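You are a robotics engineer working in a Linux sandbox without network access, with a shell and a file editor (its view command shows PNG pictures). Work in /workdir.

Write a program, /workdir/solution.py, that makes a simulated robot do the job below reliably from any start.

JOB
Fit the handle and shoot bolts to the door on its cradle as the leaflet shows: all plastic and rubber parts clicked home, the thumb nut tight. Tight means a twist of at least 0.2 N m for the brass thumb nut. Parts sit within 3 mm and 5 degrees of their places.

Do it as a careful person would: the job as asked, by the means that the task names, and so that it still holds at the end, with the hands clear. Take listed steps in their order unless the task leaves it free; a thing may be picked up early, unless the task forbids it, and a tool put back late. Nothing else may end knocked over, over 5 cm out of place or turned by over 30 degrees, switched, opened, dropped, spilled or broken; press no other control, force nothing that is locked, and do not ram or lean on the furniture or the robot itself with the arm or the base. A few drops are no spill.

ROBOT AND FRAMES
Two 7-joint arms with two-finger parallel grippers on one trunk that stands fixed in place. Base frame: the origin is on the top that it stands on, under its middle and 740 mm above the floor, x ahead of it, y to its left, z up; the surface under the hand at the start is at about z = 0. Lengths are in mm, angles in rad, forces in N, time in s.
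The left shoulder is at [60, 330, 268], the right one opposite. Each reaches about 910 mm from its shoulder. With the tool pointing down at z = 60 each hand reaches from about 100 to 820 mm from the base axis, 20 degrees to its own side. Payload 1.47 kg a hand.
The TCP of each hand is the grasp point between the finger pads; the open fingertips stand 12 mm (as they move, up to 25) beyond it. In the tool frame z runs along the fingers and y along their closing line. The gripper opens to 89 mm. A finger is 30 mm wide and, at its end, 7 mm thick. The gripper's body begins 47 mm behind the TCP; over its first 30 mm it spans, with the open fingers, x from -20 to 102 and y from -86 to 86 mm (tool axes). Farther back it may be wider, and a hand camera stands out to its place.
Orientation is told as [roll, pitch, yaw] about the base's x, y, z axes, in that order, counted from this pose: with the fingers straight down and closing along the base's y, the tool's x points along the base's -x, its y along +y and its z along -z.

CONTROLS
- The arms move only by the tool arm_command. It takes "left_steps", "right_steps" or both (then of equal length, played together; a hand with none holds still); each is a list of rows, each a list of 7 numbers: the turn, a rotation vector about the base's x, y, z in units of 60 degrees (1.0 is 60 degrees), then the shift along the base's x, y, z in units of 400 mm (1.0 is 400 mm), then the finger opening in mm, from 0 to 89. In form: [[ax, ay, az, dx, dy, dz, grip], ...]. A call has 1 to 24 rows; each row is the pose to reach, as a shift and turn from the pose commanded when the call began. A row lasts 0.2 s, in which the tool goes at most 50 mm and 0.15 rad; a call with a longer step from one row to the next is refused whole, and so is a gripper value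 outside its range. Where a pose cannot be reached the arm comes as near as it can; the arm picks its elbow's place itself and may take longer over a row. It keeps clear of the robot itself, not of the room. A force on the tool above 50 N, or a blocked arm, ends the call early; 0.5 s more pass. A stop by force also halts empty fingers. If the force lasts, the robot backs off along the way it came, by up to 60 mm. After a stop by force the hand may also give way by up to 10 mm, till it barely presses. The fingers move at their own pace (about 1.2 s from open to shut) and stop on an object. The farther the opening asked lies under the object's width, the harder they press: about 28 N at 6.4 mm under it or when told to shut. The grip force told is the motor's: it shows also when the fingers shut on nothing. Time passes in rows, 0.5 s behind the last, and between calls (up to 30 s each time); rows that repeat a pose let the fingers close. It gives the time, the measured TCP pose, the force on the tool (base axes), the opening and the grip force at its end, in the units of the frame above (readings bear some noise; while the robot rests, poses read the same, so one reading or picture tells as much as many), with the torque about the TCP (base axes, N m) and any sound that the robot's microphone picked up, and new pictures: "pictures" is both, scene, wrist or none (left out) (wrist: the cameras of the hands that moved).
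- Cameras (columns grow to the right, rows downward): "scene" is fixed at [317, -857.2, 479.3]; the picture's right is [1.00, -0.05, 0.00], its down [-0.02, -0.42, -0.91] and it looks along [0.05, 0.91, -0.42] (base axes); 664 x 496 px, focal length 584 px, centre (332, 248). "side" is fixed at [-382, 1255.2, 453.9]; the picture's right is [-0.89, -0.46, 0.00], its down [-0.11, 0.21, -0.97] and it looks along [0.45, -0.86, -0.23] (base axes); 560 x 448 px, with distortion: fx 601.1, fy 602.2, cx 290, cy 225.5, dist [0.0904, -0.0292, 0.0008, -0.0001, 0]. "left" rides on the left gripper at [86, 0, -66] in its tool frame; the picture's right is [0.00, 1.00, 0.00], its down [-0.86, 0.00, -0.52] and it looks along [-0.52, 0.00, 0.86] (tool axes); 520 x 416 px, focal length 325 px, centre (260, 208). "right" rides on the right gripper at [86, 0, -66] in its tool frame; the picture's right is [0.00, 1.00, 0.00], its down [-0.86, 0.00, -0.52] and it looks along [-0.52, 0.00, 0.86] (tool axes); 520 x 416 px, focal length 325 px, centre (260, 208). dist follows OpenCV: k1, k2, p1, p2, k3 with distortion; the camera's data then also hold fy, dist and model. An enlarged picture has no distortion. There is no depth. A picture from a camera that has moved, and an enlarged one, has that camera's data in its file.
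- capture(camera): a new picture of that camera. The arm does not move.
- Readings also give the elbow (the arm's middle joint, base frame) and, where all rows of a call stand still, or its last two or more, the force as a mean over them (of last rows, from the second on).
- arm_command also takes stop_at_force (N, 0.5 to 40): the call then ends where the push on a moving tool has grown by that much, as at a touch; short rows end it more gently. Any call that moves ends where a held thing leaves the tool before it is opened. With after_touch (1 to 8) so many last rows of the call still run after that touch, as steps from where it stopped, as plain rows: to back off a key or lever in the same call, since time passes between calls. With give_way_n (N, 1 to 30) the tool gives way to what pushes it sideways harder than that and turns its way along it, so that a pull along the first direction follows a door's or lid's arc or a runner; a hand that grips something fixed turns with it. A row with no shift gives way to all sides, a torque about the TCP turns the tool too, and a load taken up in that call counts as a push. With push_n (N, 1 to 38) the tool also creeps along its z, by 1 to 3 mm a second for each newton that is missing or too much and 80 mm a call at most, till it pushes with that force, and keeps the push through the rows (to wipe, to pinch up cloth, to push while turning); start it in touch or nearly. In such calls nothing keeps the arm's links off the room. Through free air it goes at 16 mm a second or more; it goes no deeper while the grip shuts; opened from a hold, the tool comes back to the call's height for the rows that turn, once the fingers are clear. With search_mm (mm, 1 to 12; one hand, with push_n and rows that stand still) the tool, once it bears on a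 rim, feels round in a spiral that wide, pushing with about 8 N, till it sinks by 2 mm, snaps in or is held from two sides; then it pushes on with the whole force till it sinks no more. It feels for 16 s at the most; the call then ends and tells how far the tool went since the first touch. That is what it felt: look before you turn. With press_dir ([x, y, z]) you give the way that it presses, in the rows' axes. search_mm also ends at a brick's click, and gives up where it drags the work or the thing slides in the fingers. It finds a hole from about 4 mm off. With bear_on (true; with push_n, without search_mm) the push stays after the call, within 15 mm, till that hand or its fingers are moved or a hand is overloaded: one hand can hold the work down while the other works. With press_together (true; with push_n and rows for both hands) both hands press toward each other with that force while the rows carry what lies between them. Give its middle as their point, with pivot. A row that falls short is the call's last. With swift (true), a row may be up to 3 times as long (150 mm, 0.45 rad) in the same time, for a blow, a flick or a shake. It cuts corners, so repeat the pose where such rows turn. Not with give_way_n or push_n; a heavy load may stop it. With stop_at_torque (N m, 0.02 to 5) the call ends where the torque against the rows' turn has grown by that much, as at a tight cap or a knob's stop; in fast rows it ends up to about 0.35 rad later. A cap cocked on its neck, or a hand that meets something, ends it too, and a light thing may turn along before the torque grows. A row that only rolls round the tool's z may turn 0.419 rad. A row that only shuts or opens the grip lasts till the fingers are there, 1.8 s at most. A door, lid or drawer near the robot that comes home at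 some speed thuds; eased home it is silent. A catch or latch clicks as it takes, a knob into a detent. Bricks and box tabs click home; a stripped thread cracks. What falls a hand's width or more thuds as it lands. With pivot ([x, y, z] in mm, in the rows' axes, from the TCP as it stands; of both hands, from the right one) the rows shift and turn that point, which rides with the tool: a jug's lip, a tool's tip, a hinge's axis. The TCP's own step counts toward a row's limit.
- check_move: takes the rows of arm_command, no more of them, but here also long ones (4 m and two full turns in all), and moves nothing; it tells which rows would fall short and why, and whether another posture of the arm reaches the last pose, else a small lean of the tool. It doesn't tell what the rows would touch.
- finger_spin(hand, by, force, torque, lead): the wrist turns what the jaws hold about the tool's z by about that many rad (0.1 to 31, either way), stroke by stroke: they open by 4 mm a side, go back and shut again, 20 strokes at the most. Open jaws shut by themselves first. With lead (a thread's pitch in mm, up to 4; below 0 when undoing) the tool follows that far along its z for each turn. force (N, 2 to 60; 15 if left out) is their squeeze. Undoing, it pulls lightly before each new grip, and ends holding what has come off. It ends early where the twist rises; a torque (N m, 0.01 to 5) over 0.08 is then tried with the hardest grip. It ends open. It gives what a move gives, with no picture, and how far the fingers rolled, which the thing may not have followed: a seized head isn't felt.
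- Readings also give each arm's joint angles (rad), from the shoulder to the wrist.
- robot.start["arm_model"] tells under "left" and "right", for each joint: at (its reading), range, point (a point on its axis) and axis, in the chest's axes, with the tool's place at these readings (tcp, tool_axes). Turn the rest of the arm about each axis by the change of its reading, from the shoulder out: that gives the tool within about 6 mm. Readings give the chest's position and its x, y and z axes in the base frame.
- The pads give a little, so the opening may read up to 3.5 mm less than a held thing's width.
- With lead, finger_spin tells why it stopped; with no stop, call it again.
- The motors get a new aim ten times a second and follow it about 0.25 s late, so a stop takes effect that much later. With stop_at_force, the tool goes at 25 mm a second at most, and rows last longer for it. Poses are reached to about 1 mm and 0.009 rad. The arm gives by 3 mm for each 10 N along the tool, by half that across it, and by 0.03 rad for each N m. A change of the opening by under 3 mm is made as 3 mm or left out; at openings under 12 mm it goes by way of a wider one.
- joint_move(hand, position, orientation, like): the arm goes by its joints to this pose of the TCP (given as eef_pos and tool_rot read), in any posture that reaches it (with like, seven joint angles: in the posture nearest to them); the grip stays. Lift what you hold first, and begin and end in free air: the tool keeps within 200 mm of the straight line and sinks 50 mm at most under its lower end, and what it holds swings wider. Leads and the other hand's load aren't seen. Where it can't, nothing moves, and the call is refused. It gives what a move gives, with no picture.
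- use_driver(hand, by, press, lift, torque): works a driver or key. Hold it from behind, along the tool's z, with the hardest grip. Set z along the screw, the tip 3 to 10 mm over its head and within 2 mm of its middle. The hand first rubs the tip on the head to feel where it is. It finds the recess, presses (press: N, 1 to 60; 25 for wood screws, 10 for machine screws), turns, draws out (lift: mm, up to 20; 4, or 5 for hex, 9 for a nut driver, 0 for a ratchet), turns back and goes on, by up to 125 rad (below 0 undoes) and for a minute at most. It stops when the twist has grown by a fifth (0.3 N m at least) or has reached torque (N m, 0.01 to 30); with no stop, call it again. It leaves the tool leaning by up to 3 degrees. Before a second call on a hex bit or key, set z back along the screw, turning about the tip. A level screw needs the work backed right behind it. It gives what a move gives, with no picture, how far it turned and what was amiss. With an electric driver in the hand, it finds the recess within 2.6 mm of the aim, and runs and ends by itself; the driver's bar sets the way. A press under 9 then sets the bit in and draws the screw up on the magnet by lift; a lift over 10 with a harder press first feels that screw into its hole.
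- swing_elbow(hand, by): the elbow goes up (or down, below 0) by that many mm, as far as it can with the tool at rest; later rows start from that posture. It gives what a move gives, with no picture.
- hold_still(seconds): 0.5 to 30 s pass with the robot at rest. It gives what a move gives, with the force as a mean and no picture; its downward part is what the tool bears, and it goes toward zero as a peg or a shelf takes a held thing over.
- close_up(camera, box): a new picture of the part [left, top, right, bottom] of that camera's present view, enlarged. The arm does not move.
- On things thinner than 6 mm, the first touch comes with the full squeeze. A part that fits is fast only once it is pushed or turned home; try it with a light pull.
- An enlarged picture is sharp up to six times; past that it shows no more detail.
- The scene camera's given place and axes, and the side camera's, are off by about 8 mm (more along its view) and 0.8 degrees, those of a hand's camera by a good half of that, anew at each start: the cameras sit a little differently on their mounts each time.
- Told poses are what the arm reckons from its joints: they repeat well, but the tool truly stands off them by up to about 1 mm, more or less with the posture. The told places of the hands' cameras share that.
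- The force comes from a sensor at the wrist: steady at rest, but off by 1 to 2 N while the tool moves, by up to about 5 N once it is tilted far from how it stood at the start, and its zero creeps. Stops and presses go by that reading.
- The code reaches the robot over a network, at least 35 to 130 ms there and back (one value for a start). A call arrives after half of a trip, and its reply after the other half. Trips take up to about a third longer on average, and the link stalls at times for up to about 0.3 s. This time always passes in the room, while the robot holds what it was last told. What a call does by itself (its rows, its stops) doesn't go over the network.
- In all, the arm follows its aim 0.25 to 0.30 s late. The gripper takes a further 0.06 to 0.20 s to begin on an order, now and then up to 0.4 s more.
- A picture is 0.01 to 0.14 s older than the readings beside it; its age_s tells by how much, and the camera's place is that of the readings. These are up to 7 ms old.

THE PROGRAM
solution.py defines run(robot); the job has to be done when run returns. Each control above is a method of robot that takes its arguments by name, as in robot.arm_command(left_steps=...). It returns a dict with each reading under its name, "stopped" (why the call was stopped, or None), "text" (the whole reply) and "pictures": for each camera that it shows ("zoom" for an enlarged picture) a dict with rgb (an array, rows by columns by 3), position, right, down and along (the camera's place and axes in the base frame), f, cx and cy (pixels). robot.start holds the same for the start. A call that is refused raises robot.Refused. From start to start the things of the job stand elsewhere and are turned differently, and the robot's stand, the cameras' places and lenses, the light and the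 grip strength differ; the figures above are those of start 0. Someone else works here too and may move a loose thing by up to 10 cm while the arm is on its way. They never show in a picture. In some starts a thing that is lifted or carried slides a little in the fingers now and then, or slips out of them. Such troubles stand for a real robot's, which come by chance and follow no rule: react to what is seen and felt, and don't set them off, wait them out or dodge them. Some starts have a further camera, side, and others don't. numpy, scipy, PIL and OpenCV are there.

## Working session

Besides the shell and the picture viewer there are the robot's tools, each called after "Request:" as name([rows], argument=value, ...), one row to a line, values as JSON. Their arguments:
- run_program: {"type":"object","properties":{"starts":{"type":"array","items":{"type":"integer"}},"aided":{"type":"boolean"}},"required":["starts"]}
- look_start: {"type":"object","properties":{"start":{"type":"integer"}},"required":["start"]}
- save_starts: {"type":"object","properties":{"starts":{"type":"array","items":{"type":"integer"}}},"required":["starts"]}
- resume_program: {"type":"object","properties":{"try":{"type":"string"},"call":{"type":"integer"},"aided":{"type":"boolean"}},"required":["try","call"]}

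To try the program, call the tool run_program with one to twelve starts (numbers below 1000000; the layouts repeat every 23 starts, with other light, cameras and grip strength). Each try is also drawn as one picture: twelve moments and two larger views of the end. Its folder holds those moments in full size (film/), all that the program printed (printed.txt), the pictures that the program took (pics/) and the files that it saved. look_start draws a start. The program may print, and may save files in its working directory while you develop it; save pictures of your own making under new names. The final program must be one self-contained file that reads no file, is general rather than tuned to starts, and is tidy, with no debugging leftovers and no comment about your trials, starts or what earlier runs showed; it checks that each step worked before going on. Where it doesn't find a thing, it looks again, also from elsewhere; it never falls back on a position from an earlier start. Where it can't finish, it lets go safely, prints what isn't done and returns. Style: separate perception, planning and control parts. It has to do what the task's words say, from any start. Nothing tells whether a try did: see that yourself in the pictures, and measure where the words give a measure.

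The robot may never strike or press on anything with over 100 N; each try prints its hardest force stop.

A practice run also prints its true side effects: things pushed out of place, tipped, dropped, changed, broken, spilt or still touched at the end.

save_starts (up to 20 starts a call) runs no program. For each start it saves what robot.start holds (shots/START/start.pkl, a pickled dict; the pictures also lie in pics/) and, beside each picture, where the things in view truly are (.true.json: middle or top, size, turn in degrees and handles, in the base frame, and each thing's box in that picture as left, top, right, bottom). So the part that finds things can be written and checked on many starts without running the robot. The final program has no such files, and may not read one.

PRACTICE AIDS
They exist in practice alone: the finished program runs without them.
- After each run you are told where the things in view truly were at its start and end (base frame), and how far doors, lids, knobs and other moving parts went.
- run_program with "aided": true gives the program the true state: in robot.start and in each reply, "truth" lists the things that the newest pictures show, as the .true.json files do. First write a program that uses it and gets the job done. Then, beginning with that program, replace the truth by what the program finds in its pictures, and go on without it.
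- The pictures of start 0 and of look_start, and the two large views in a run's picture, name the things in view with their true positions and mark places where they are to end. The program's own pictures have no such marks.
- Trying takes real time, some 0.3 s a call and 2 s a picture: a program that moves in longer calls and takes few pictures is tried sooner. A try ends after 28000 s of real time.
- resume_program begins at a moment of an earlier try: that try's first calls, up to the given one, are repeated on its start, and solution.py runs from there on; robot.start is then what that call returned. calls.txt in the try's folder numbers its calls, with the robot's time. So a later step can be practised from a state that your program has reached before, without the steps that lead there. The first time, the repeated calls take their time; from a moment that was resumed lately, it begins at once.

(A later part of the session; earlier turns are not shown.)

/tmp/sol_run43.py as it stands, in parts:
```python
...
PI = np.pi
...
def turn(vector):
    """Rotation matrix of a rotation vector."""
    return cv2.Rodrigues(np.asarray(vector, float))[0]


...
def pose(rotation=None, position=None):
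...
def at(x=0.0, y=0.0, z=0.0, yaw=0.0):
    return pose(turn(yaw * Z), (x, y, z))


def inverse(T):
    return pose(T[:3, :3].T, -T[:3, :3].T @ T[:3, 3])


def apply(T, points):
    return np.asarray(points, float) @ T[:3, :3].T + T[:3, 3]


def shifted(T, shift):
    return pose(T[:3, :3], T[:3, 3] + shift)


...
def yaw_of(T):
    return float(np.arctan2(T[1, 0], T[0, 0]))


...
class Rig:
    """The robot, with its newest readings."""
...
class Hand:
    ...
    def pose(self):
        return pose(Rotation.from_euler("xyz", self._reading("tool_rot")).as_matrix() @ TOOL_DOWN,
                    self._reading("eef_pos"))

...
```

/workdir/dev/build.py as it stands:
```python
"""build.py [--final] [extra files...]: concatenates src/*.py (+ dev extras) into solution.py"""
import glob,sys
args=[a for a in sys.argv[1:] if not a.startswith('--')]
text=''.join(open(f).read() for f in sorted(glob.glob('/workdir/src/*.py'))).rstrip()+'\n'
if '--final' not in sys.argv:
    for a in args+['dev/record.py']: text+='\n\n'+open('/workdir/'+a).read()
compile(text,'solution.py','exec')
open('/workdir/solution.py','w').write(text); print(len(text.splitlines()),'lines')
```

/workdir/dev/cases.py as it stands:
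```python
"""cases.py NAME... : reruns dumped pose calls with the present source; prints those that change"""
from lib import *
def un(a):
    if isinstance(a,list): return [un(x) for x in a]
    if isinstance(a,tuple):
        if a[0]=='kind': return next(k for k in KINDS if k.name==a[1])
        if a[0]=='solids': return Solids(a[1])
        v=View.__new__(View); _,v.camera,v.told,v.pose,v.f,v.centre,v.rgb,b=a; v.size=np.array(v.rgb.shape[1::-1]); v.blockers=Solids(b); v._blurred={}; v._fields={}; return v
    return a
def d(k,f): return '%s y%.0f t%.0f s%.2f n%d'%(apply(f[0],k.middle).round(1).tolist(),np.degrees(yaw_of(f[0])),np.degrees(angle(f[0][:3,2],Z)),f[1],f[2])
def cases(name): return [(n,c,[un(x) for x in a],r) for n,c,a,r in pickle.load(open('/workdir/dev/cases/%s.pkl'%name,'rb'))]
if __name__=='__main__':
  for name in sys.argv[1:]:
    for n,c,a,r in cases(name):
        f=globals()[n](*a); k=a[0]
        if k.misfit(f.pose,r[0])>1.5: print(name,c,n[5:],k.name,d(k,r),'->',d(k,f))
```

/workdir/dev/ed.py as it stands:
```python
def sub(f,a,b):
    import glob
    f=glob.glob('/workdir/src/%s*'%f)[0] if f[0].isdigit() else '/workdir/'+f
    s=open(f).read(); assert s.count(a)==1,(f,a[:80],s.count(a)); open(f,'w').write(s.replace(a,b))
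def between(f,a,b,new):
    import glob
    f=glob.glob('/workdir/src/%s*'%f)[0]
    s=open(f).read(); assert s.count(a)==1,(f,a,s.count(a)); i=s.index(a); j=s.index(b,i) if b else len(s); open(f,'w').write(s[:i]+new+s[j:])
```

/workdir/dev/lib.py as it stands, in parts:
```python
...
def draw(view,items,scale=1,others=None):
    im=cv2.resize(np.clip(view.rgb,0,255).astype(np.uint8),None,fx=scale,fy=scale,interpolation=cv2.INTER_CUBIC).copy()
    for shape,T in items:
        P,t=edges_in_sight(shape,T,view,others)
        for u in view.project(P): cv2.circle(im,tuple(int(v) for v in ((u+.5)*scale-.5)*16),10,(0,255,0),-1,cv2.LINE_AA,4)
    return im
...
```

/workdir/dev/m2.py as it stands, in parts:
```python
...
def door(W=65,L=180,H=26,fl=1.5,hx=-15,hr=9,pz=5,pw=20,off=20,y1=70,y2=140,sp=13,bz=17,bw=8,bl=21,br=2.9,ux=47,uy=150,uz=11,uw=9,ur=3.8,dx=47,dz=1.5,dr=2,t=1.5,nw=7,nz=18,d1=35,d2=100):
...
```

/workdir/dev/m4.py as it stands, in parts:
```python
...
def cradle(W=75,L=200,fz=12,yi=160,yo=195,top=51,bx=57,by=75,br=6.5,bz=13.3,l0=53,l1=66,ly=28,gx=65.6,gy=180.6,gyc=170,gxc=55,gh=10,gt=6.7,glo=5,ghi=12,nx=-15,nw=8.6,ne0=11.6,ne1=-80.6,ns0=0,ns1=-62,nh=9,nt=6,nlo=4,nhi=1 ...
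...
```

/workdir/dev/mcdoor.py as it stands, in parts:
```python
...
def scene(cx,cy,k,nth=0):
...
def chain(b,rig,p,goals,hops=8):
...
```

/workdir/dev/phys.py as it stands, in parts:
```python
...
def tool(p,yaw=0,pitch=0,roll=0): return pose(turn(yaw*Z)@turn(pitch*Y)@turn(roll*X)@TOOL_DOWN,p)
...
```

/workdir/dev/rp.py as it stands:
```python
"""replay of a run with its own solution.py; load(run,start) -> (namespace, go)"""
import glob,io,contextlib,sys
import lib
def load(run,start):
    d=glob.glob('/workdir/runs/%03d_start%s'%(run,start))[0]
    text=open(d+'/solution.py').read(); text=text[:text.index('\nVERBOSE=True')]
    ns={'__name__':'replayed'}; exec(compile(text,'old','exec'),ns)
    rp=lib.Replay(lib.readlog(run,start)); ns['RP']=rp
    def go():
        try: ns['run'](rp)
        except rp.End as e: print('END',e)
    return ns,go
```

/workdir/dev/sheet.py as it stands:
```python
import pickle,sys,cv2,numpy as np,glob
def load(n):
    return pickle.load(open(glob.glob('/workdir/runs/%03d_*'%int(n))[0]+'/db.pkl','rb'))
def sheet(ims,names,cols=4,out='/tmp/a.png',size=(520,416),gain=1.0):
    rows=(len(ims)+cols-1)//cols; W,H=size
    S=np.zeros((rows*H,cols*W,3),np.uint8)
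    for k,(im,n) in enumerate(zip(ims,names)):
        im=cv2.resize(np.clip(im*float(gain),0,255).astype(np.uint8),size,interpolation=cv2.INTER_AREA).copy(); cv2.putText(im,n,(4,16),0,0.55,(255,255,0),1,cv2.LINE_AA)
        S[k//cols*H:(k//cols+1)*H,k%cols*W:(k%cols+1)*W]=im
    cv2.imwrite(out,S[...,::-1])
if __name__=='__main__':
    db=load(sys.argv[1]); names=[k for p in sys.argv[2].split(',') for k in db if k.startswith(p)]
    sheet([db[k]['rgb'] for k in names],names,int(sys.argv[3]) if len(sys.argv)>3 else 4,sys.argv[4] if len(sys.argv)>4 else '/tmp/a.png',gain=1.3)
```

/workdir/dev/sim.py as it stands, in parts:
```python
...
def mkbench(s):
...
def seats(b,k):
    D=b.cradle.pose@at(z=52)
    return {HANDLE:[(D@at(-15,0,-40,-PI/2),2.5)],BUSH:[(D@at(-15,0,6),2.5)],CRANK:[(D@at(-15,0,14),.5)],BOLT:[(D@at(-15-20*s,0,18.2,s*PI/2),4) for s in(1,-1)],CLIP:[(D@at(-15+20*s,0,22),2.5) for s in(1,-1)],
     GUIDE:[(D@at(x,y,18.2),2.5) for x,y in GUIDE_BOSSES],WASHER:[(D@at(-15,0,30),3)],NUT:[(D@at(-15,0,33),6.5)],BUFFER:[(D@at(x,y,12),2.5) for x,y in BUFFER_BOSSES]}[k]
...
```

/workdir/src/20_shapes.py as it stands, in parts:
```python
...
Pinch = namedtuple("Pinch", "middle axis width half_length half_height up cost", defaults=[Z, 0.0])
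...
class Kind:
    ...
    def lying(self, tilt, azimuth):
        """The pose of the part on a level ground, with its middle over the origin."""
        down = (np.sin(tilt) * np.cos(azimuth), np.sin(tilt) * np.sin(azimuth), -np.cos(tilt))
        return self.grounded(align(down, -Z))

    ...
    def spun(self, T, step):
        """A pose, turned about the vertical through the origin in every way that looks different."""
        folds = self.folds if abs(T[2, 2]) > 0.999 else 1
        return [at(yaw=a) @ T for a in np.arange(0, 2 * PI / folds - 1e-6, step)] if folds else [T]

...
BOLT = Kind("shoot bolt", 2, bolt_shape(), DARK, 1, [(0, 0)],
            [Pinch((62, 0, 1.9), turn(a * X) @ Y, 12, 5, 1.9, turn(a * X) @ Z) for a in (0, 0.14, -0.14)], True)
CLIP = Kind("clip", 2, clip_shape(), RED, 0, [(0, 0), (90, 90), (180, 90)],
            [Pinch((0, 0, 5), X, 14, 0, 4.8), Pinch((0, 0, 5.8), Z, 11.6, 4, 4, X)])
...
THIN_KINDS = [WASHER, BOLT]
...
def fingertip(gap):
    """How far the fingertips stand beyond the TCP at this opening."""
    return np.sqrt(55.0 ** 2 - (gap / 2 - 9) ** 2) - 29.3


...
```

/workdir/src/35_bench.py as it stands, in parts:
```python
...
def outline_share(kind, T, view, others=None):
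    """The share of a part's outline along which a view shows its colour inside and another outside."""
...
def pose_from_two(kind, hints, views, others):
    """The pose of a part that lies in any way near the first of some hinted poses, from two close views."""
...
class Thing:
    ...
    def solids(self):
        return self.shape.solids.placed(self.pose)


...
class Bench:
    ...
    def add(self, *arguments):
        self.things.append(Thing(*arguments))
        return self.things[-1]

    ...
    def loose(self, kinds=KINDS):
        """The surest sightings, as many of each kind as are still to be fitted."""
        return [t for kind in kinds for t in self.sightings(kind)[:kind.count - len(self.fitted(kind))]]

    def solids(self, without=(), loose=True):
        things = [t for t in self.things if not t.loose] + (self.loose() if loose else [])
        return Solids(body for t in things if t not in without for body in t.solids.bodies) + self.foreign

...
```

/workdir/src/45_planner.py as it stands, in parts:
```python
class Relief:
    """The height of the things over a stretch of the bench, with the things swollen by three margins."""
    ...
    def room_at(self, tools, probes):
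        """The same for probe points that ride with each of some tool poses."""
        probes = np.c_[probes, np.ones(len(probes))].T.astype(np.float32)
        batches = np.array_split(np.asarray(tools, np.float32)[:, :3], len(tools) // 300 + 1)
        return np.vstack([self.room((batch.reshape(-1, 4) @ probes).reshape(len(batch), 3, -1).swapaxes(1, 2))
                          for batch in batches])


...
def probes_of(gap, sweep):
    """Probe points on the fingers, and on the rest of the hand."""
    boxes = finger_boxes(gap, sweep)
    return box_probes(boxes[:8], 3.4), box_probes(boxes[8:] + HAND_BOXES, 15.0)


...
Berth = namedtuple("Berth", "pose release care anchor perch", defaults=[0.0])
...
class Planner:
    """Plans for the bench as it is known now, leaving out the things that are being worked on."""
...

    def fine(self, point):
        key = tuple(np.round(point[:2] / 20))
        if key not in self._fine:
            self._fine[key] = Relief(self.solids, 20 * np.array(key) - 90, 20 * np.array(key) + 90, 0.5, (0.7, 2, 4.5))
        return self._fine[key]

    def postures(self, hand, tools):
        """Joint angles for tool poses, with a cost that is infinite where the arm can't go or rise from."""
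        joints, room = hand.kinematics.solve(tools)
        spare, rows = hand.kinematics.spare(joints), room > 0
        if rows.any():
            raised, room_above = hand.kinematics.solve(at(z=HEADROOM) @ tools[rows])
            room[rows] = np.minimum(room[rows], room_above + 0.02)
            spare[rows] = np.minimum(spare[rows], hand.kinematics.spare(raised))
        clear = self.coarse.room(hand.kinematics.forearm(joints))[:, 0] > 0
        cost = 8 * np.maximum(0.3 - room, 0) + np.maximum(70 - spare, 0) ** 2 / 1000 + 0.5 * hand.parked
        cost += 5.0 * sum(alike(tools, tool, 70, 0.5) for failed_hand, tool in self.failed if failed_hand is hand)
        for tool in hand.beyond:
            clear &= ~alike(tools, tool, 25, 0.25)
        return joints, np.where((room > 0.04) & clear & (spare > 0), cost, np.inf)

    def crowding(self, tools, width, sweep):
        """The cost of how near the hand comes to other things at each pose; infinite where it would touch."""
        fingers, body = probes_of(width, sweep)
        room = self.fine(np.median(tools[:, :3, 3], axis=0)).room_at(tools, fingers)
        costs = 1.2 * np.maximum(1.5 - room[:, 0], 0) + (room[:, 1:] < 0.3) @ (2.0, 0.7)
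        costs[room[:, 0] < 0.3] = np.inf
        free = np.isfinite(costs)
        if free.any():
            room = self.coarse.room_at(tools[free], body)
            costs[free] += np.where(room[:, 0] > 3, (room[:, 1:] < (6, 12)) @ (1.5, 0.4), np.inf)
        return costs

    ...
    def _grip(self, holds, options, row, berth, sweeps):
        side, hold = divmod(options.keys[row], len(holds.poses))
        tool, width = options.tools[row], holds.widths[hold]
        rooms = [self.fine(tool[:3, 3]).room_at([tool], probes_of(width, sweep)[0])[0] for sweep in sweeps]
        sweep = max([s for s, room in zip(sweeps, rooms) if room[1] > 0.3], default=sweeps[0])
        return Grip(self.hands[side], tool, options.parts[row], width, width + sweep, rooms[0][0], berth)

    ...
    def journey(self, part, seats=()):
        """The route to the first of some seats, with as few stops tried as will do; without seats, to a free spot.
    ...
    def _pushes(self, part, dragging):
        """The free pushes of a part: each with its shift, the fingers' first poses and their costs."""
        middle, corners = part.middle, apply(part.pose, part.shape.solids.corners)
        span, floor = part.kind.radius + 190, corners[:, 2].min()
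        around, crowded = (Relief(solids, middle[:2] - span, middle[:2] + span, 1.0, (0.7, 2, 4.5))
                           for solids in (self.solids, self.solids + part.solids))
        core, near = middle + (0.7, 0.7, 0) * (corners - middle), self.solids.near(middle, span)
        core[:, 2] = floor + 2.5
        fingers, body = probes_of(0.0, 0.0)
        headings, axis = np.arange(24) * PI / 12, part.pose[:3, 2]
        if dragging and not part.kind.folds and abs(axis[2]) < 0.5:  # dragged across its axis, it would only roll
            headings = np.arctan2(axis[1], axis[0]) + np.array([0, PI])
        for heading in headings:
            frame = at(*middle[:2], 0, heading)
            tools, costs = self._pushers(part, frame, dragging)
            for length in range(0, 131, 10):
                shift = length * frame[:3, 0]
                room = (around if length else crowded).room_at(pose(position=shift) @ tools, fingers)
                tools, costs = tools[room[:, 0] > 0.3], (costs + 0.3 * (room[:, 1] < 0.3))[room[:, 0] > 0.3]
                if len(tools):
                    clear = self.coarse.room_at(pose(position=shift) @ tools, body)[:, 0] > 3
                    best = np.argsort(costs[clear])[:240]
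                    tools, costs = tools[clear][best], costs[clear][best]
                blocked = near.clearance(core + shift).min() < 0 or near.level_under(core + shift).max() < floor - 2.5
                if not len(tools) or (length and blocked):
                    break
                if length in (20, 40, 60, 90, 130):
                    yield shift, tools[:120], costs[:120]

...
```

```bash
cd /workdir/dev && export PYTHONPATH=.:$PYTHONPATH OMP_NUM_THREADS=1 OPENBLAS_NUM_THREADS=1; (timeout 560 python mcdoor.py 1 25 clip washer nut > /tmp/m1.txt &  timeout 560 python mcdoor.py 2 20 buffer guide bush > /tmp/m2.txt; wait); for f in /tmp/m1.txt /tmp/m2.txt; do awk '{print $4}' $f | sort | uniq -c; grep "NONE\|LOOP" $f; done
```

```text
      7 -175.
      7 -275.
     11 -375.
     50 ]
0 [274.5 -75. ] clip 1 [-44. 160.] yaw-68 t180  (0 picks) NONE 2s
5 [ 274.5 -375. ] clip 1 [-54.  50.] yaw127 t180  (0) rD[0, -20] (0) rD[0, -20] (0) rD[0, 20] LOOP 9s
7 [ 274.5 -175. ] clip 1 [-44. 114.] yaw66 t180  (0) lD[0, -20] (0) lD[0, 20] (0) lD[0, -20] LOOP 10s
11 [274.5 125. ] clip 1 [-32.  96.] yaw76 t90  (0 picks) NONE 1s
20 [224.5 -25. ] clip 1 [-52.  -4.] yaw77 t90  (0 picks) NONE 1s
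22 [224.5 -25. ] clip 1 [-44. 166.] yaw-35 t180  (0 picks) NONE 2s
24 [274.5 125. ] clip 0 [-33. 121.] yaw-40 t180  (0 picks) NONE 2s
9 [ 274.5 -375. ] washer 0 [  14. -167.] yaw-69 t0  (0 picks) NONE 2s
16 [ 274.5 -275. ] washer 0 [  -0. -165.] yaw-60 t0  (0 picks) NONE 2s
5 [ 274.5 -375. ] thumb nut 0 [-43.  92.] yaw-67 t180  (0 picks) NONE 2s
      5 -175.
      6 -275.
     13 -375.
     36 ]
15 [274.5  25. ] bolt guide 0 [-47. 112.] yaw-113 t90  (0 picks) NONE 1s
15 [224.5 -25. ] bush 0 [  -7. -161.] yaw-128 t53  (0) r[20, 0] (0) r[-20, 0] (0) r[20, 0] LOOP 14s
```

```bash
cd /workdir && for s in 9 13 15; do echo "== $s"; python dev/v.py 47 $s 0 9999 1 | grep -A28 "FORCED DROP shoot" | grep "FORCED\|pose_from_two\|make_room\|shove\|no way" | cut -c1-170 | head -8; grep -m1 "== carry_door" runs/047_start$s/out.txt | cut -c1-120; done
```

```text
== 9
735 FORCED DROP shoot bolt [245.  21. 155.]
  > pose_from_two Fit([219.2 -85.1 71.0 y84.3 t2.7] s0.56 n501) f147 f148 share (0.79 0.99) misfit 1.5
748 == make_room shoot bolt@[219.2 -85.1 71.0 y84.3 t2.7] (B[240.5 -73.3 70.3 y90.2 t0.0])
748 == shove shoot bolt@[219.2 -85.1 71.0 y84.3 t2.7]
748   < shove (left [174.5 63.1 96.9 y-135.0 t180.0] [14.1, -14.1, 0.0] False) 1.3s
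  > pose_from_two Fit([217.8 -83.1 76.3 y83.3 t3.1] s0.37 n484) f150 f151 share (0.84 0.75) misfit 24.3
  > pose_from_two Fit([219.1 -85.0 70.9 y84.3 t2.4] s0.58 n498) f153 f154 share (0.85 0.99) misfit 1.5
786 == make_room shoot bolt@[219.1 -85.0 70.9 y84.3 t2.4] (B[240.5 -73.3 70.3 y90.2 t0.0])
== carry_door [274.8 -73.9 52.1 y-0.1 t0.0] [447.5 -92.1 0.2 y2.8 t0.3]
== 13
614 FORCED DROP shoot bolt [236. -73. 153.]
  > pose_from_two Fit([221.0 -173.0 70.8 y83.8 t1.1] s0.71 n499) f120 f121 share (0.83 0.99) misfit 19.7
628 == make_room shoot bolt@[221.0 -173.0 70.8 y83.8 t1.1] (B[239.8 -174.9 70.2 y90.2 t0.0])
628 == shove shoot bolt@[221.0 -173.0 70.8 y83.8 t1.1]
628   < shove None 1.2s
628   < shove False 1.2s
628 no way was found to take the shoot bolt
  > pose_from_two Fit([220.9 -172.7 70.8 y83.8 t1.4] s0.72 n498) f127 f128 share (0.85 0.99) misfit 0.8
== carry_door [274.4 -176.2 52.0 y0.1 t0.0] [442.0 -174.3 -0.3 y2.8 t0.3]
== 15
659 FORCED DROP shoot bolt [224. 237. 138.]
  > pose_from_two Fit([222.4 125.3 64.6 y90.0 t4.6] s0.67 n497) f124 f125 share (0.96 0.96) misfit 26.4
673 == make_room shoot bolt@[222.4 125.3 64.6 y90.0 t4.6] (B[241.4 126.0 70.2 y90.5 t0.0])
673 == shove shoot bolt@[222.4 125.3 64.6 y90.0 t4.6]
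673   < shove None 1.3s
673   < shove False 1.3s
673 no way was found to take the shoot bolt
  > pose_from_two Fit([223.1 125.6 65.6 y91.1 t3.5] s0.59 n493) f127 f128 share (0.73 0.96) misfit 4.9
== carry_door [275.0 126.1 52.0 y0.1 t0.0] [446.4 115.4 -0.3 y-0.8 t0.1]
```

```bash
cd /workdir/dev && cat > e57.py <<'EOF'
from ed import *
sub('20','''            [Pinch((62, 0, 1.9), turn(a * X) @ Y, 12, 5, 1.9, turn(a * X) @ Z) for a in (0, 0.14, -0.14)], True)''','''            [Pinch((62, 0, 1.9), turn(a * X) @ Y, 12, 5, 1.9, turn(a * X) @ Z) for a in (0, 0.14, -0.14)]
            + [Pinch((x, 0, 1.9), Y, 12, 5, 1.9, cost=8 + x / 50) for x in (28, 100, 130, 165)], True)''')
sub('45','''        core[:, 2] = floor + 2.5
''','''        core[:, 2] = (core[:, 2] if part.kind in THIN_KINDS else floor) + 2.5
''')
sub('45','''core, near = middle + (0.7, 0.7, 0) * (corners - middle), self.solids''','''core, near = middle + 0.7 * (corners - middle), self.solids''')
EOF
export PYTHONPATH=.:$PYTHONPATH; python e57.py
cat > /tmp/c4.py <<'EOF'
from mcdoor import *
for cy,x,y,z,yaw,t in((-74,219.2,-85.1,71,84.3,2.7),(-176,221,-173,70.8,83.8,1.1),(126,222.4,125.3,64.6,90,4.6),(126,219,125.3,70.3,90,0),(-176,322,-300,54,92,0),(-176,331,-300,54,90,0),(-176,300,-250,54,88,0)):
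    b,rig,goals=scene(274.5,cy,BOLT,0)
    T=at(x,y,z,np.radians(yaw))@pose(turn(-np.radians(t)*Y)); p=b.add(BOLT.shape,T,BOLT); t0=time.time()
    P=Planner(b,rig.hands,[p]); c,a,z_=P.journey(p,goals[:1])
    print(goals[0].pose[:3,3].round(),x,y,chain(b,rig,p,goals[:1]),a and apply(inverse(a.part)@a.tool,fingertip(12)*Z).round(),z_ and z_.part[:3,3].round(),'%.0fs'%(time.time()-t0))
b,R=mkbench(3); rig=Rig(R); b.door.pose=b.cradle.pose@at(z=52)
for p in b.loose([BOLT]):
    t0=time.time(); c,a,z_=Planner(b,rig.hands,[p]).journey(p,[Berth(seats(b,BOLT)[0][0],4,10.,b.door)]); print(c,apply(inverse(a.part)@a.tool,fingertip(12)*Z).round(),time.time()-t0)
EOF
python /tmp/c4.py
```

```text
[280. -74.  70.] 219.2 -85.1  c12 l3° w12/19 r5.4 [130.  -0.  -2.] [280. -74.  74.] 2s
[ 280. -176.   70.] 221 -173  c12 r1° w12/19 r1.5 [100.  -0.   6.] [ 280. -176.   78.] 1s
[280. 126.  70.] 222.4 125.3  c15 l15° w12/19 r-5.4 [166.  -0.   6.] [280. 126.  78.] 1s
[280. 126.  70.] 219 125.3  c21 l35° w12/19 r-17.6 [162.  -0.   6.] [280. 126.  78.] 16s
[ 280. -176.   70.] 322 -300  c13 r0° w12/19 r-17.1 [167.   0.   6.] [ 280. -176.   78.] 1s
[ 280. -176.   70.] 331 -300  c13 r0° w12/19 r-26.1 [167.   0.   6.] [ 280. -176.   78.] 1s
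[ 280. -176.   70.] 300 -250  c13 l0° w12/28 r0.9 [34. -0.  1.] [ 280. -176.   74.] 1s
3.879857781957158 [56.  0. -0.] 0.35379528999328613
7.60338809808759 [53. -0.  2.] 0.34108614921569824
```

```bash
cd /workdir/dev && cat > e58.py <<'EOF'
from ed import *
between('45','    def fine(self, point):','    def postures(','''    def fine(self, tools):
        """A fine relief of the stretch around some tool poses."""
        places = np.asarray(tools)[:, :2, 3]
        middle = 20 * np.round(np.median(places, axis=0) / 20)
        half = max(90, 30 * np.ceil((np.abs(places - middle).max() + 45) / 30))
        if (*middle, half) not in self._fine:
            self._fine[(*middle, half)] = Relief(self.solids, middle - half, middle + half, 0.5, (0.7, 2, 4.5))
        return self._fine[(*middle, half)]

''')
sub('45','self.fine(np.median(tools[:, :3, 3], axis=0)).room_at','self.fine(tools).room_at')
sub('45','self.fine(tool[:3, 3]).room_at','self.fine([tool]).room_at')
EOF
export PYTHONPATH=.:$PYTHONPATH; python e58.py; grep -n "\.fine(" ../src/*.py; python /tmp/c4.py
```

```text
../src/45_planner.py:137:        room = self.fine(tools).room_at(tools, fingers)
../src/45_planner.py:176:        rooms = [self.fine([tool]).room_at([tool], probes_of(width, sweep)[0])[0] for sweep in sweeps]
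[280. -74.  70.] 219.2 -85.1  c12 l3° w12/19 r5.4 [130.  -0.  -2.] [280. -74.  74.] 2s
[ 280. -176.   70.] 221 -173  c12 r1° w12/19 r1.5 [100.  -0.   6.] [ 280. -176.   78.] 1s
[280. 126.  70.] 222.4 125.3  (0 picks) NONE None None 2s
[280. 126.  70.] 219 125.3  (0 picks) NONE None None 2s
[ 280. -176.   70.] 322 -300  (0) l[-14, 14] c5 r0° w12/28 r0.9 None None 5s
[ 280. -176.   70.] 331 -300  (0) l[-19, 5] c16 r0° w12/19 r0.9 None None 5s
[ 280. -176.   70.] 300 -250  c13 l0° w12/28 r0.9 [34.  0.  3.] [ 280. -176.   78.] 1s
3.879857781957158 [56.  0. -0.] 0.4090847969055176
7.60338809808759 [53. -0.  2.] 0.3926568031311035
```

```bash
cd /workdir/dev && cat > e59.py <<'EOF'
from ed import *
sub('45','''        middle, corners = part.middle, apply(part.pose, part.shape.solids.corners)
        span, floor = part.kind.radius + 190, corners[:, 2].min()
''','''        middle, body = part.middle, apply(part.pose, np.vstack([part.shape.solids.corners, part.shape.points[::3]]))
        span, floor = part.kind.radius + 190, body[:, 2].min()
''')
sub('45','core, near = middle + 0.7 * (corners - middle), self.solids','core, near = middle + 0.7 * (body - middle), self.solids')
sub('45','''        fingers, body = probes_of(0.0, 0.0)
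        headings''','''        fingers, palm = probes_of(0.0, 0.0)
        headings''')
sub('45','clear = self.coarse.room_at(pose(position=shift) @ tools, body)[:, 0] > 3','clear = self.coarse.room_at(pose(position=shift) @ tools, palm)[:, 0] > 3')
EOF
export PYTHONPATH=.:$PYTHONPATH; python e59.py;  python /tmp/c4.py
```

```text
[280. -74.  70.] 219.2 -85.1  c12 l3° w12/19 r5.4 [130.  -0.  -2.] [280. -74.  74.] 2s
[ 280. -176.   70.] 221 -173  c12 r1° w12/19 r1.5 [100.  -0.   6.] [ 280. -176.   78.] 1s
[280. 126.  70.] 222.4 125.3  (0) l[28, 28] c1 l5° w12/28 r13.2 None None 6s
[280. 126.  70.] 219 125.3  (0) l[19, 5] c4 l0° w12/28 r1.0 None None 4s
[ 280. -176.   70.] 322 -300  (0) l[-14, 14] c5 r0° w12/28 r0.9 None None 4s
[ 280. -176.   70.] 331 -300  (0) l[-19, 5] c16 r0° w12/19 r0.9 None None 5s
[ 280. -176.   70.] 300 -250  c13 l0° w12/28 r0.9 [34.  0.  3.] [ 280. -176.   78.] 1s
3.879857781957158 [56.  0. -0.] 0.4511606693267822
7.60338809808759 [53. -0.  2.] 0.42069506645202637
```

```bash
cd /workdir/dev && cat > e60.py <<'EOF'
from ed import *
sub('45','''            headings = np.arctan2(axis[1], axis[0]) + np.array([0, PI])
''','''            headings = np.arctan2(axis[1], axis[0]) + np.array([0, PI])
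        elif part.kind is BOLT:
            headings = yaw_of(part.pose) + np.arange(4) * PI / 2
''')
EOF
export PYTHONPATH=.:$PYTHONPATH; python e60.py;  python /tmp/c4.py
```

```text
[280. -74.  70.] 219.2 -85.1  c12 l3° w12/19 r5.4 [130.  -0.  -2.] [280. -74.  74.] 2s
[ 280. -176.   70.] 221 -173  c12 r1° w12/19 r1.5 [100.  -0.   6.] [ 280. -176.   78.] 1s
[280. 126.  70.] 222.4 125.3  (0) l[0, 20] c22 l30° w12/28 r1.8 None None 14s
[280. 126.  70.] 219 125.3  (0) lD[20, 0] c4 l10° w12/23 r1.4 None None 5s
[ 280. -176.   70.] 322 -300  (0) lD[-2, 60] c25 l0° w12/19 r0.9 None None 15s
[ 280. -176.   70.] 331 -300  (0) l[0, -20] (0) lD[-20, 0] c13 r0° w12/19 r0.9 None None 13s
[ 280. -176.   70.] 300 -250  c13 l0° w12/28 r0.9 [34.  0.  3.] [ 280. -176.   78.] 1s
3.879857781957158 [56.  0. -0.] 1.2620611190795898
7.60338809808759 [53. -0.  2.] 1.3279163837432861
```

```bash
cd /workdir/dev && cat dump.py; cat > /tmp/c5.py <<'EOF'
import rp,pickle,numpy as np,sys
ns,go=rp.load(47,21); exec(open('/workdir/dev/drop.py').read(),ns)
F=ns['pose_from_two']; out=[]
class Got(BaseException): pass
def pk(a):
    if isinstance(a,list): return [pk(x) for x in a]
    if isinstance(a,ns['Kind']): return ('kind',a.name)
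    if isinstance(a,ns['Solids']): return ('solids',a.bodies)
    if isinstance(a,ns['View']): return ('view',a.camera,a.told,a.pose,a.f,a.centre,a.rgb,a.blockers.bodies)
    return a
def f(*a):
    r=F(*a)
    if a[0].name=='shoot bolt':
        out.append(('pose_from_two',ns['RP'].n,[pk(x) for x in a],tuple(r)))
        if len(out)>=7: raise Got()
    return r
ns['pose_from_two']=f
try: go()
except Got: pass
pickle.dump(out,open('/workdir/dev/cases/rolled.pkl','wb'))
EOF
export PYTHONPATH=.:$PYTHONPATH; time python /tmp/c5.py | tail -3; ls cases
```

```text
"""dump.py RUN START: replays a run with its own solution.py; saves the inputs of the pose functions to /workdir/dev/cases/"""
import sys,os,pickle,contextlib,io
from lib import readlog,Replay,glob
run,st=int(sys.argv[1]),int(sys.argv[2])
src=open('/workdir/runs/%03d_start%d/solution.py'%(run,st)).read(); G={}
exec(src[:src.index('VERBOSE=True')],G); out=[]; rp=Replay(readlog(run,st))
def pack(a):
    if isinstance(a,G['View']): return ('view',a.camera,a.told,a.pose,a.f,a.centre,a.rgb,a.blockers.bodies)
    if isinstance(a,G['Solids']): return ('solids',a.bodies)
    if isinstance(a,G['Kind']): return ('kind',a.name)
    if isinstance(a,list): return [pack(x) for x in a]
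    return a
for n in('pose_from_one','pose_from_two','pose_in_hand'):
    def g(*a,f=G[n],n=n):
        r=f(*a); out.append((n,rp.n,[pack(x) for x in a],tuple(r))); return r
    G[n]=g
try:
    with contextlib.redirect_stdout(io.StringIO()): G['run'](rp)
except rp.End as e: print(e)
os.makedirs('cases',exist_ok=True); pickle.dump(out,open('cases/%d_%d.pkl'%(run,st),'wb')); print(len(out),rp.n)
forced: the held thing left the tool
the fingers did not shut on the shoot bolt as they should
the fingers did not shut on the shoot bolt as they should
21_0.pkl
21_4.pkl
25_0.pkl
b_30_16.pkl
b_30_17.pkl
b_30_3.pkl
b_30_5.pkl
b_30_6.pkl
b_30_8.pkl
b_31_11.pkl
b_31_14.pkl
b_31_18.pkl
b_31_19.pkl
b_31_23.pkl
b_31_9.pkl
b_33_11.pkl
b_33_24.pkl
b_33_25.pkl
b_33_27.pkl
b_33_29.pkl
b_33_32.pkl
b_37_26.pkl
b_37_28.pkl
b_37_29.pkl
b_37_30.pkl
b_37_31.pkl
b_37_33.pkl
b_39_34.pkl
b_39_35.pkl
b_39_36.pkl
b_39_37.pkl
b_39_38.pkl
b_39_39.pkl
b_40_40.pkl
b_40_41.pkl
b_40_42.pkl
b_40_46.pkl
b_40_47.pkl
b_40_48.pkl
body.pkl
c_29_13.pkl
c_37_31.pkl
c_39_36.pkl
c_43_59.pkl
rolled.pkl
real	3m42.881s
user	3m29.379s
sys	0m1.937s
```

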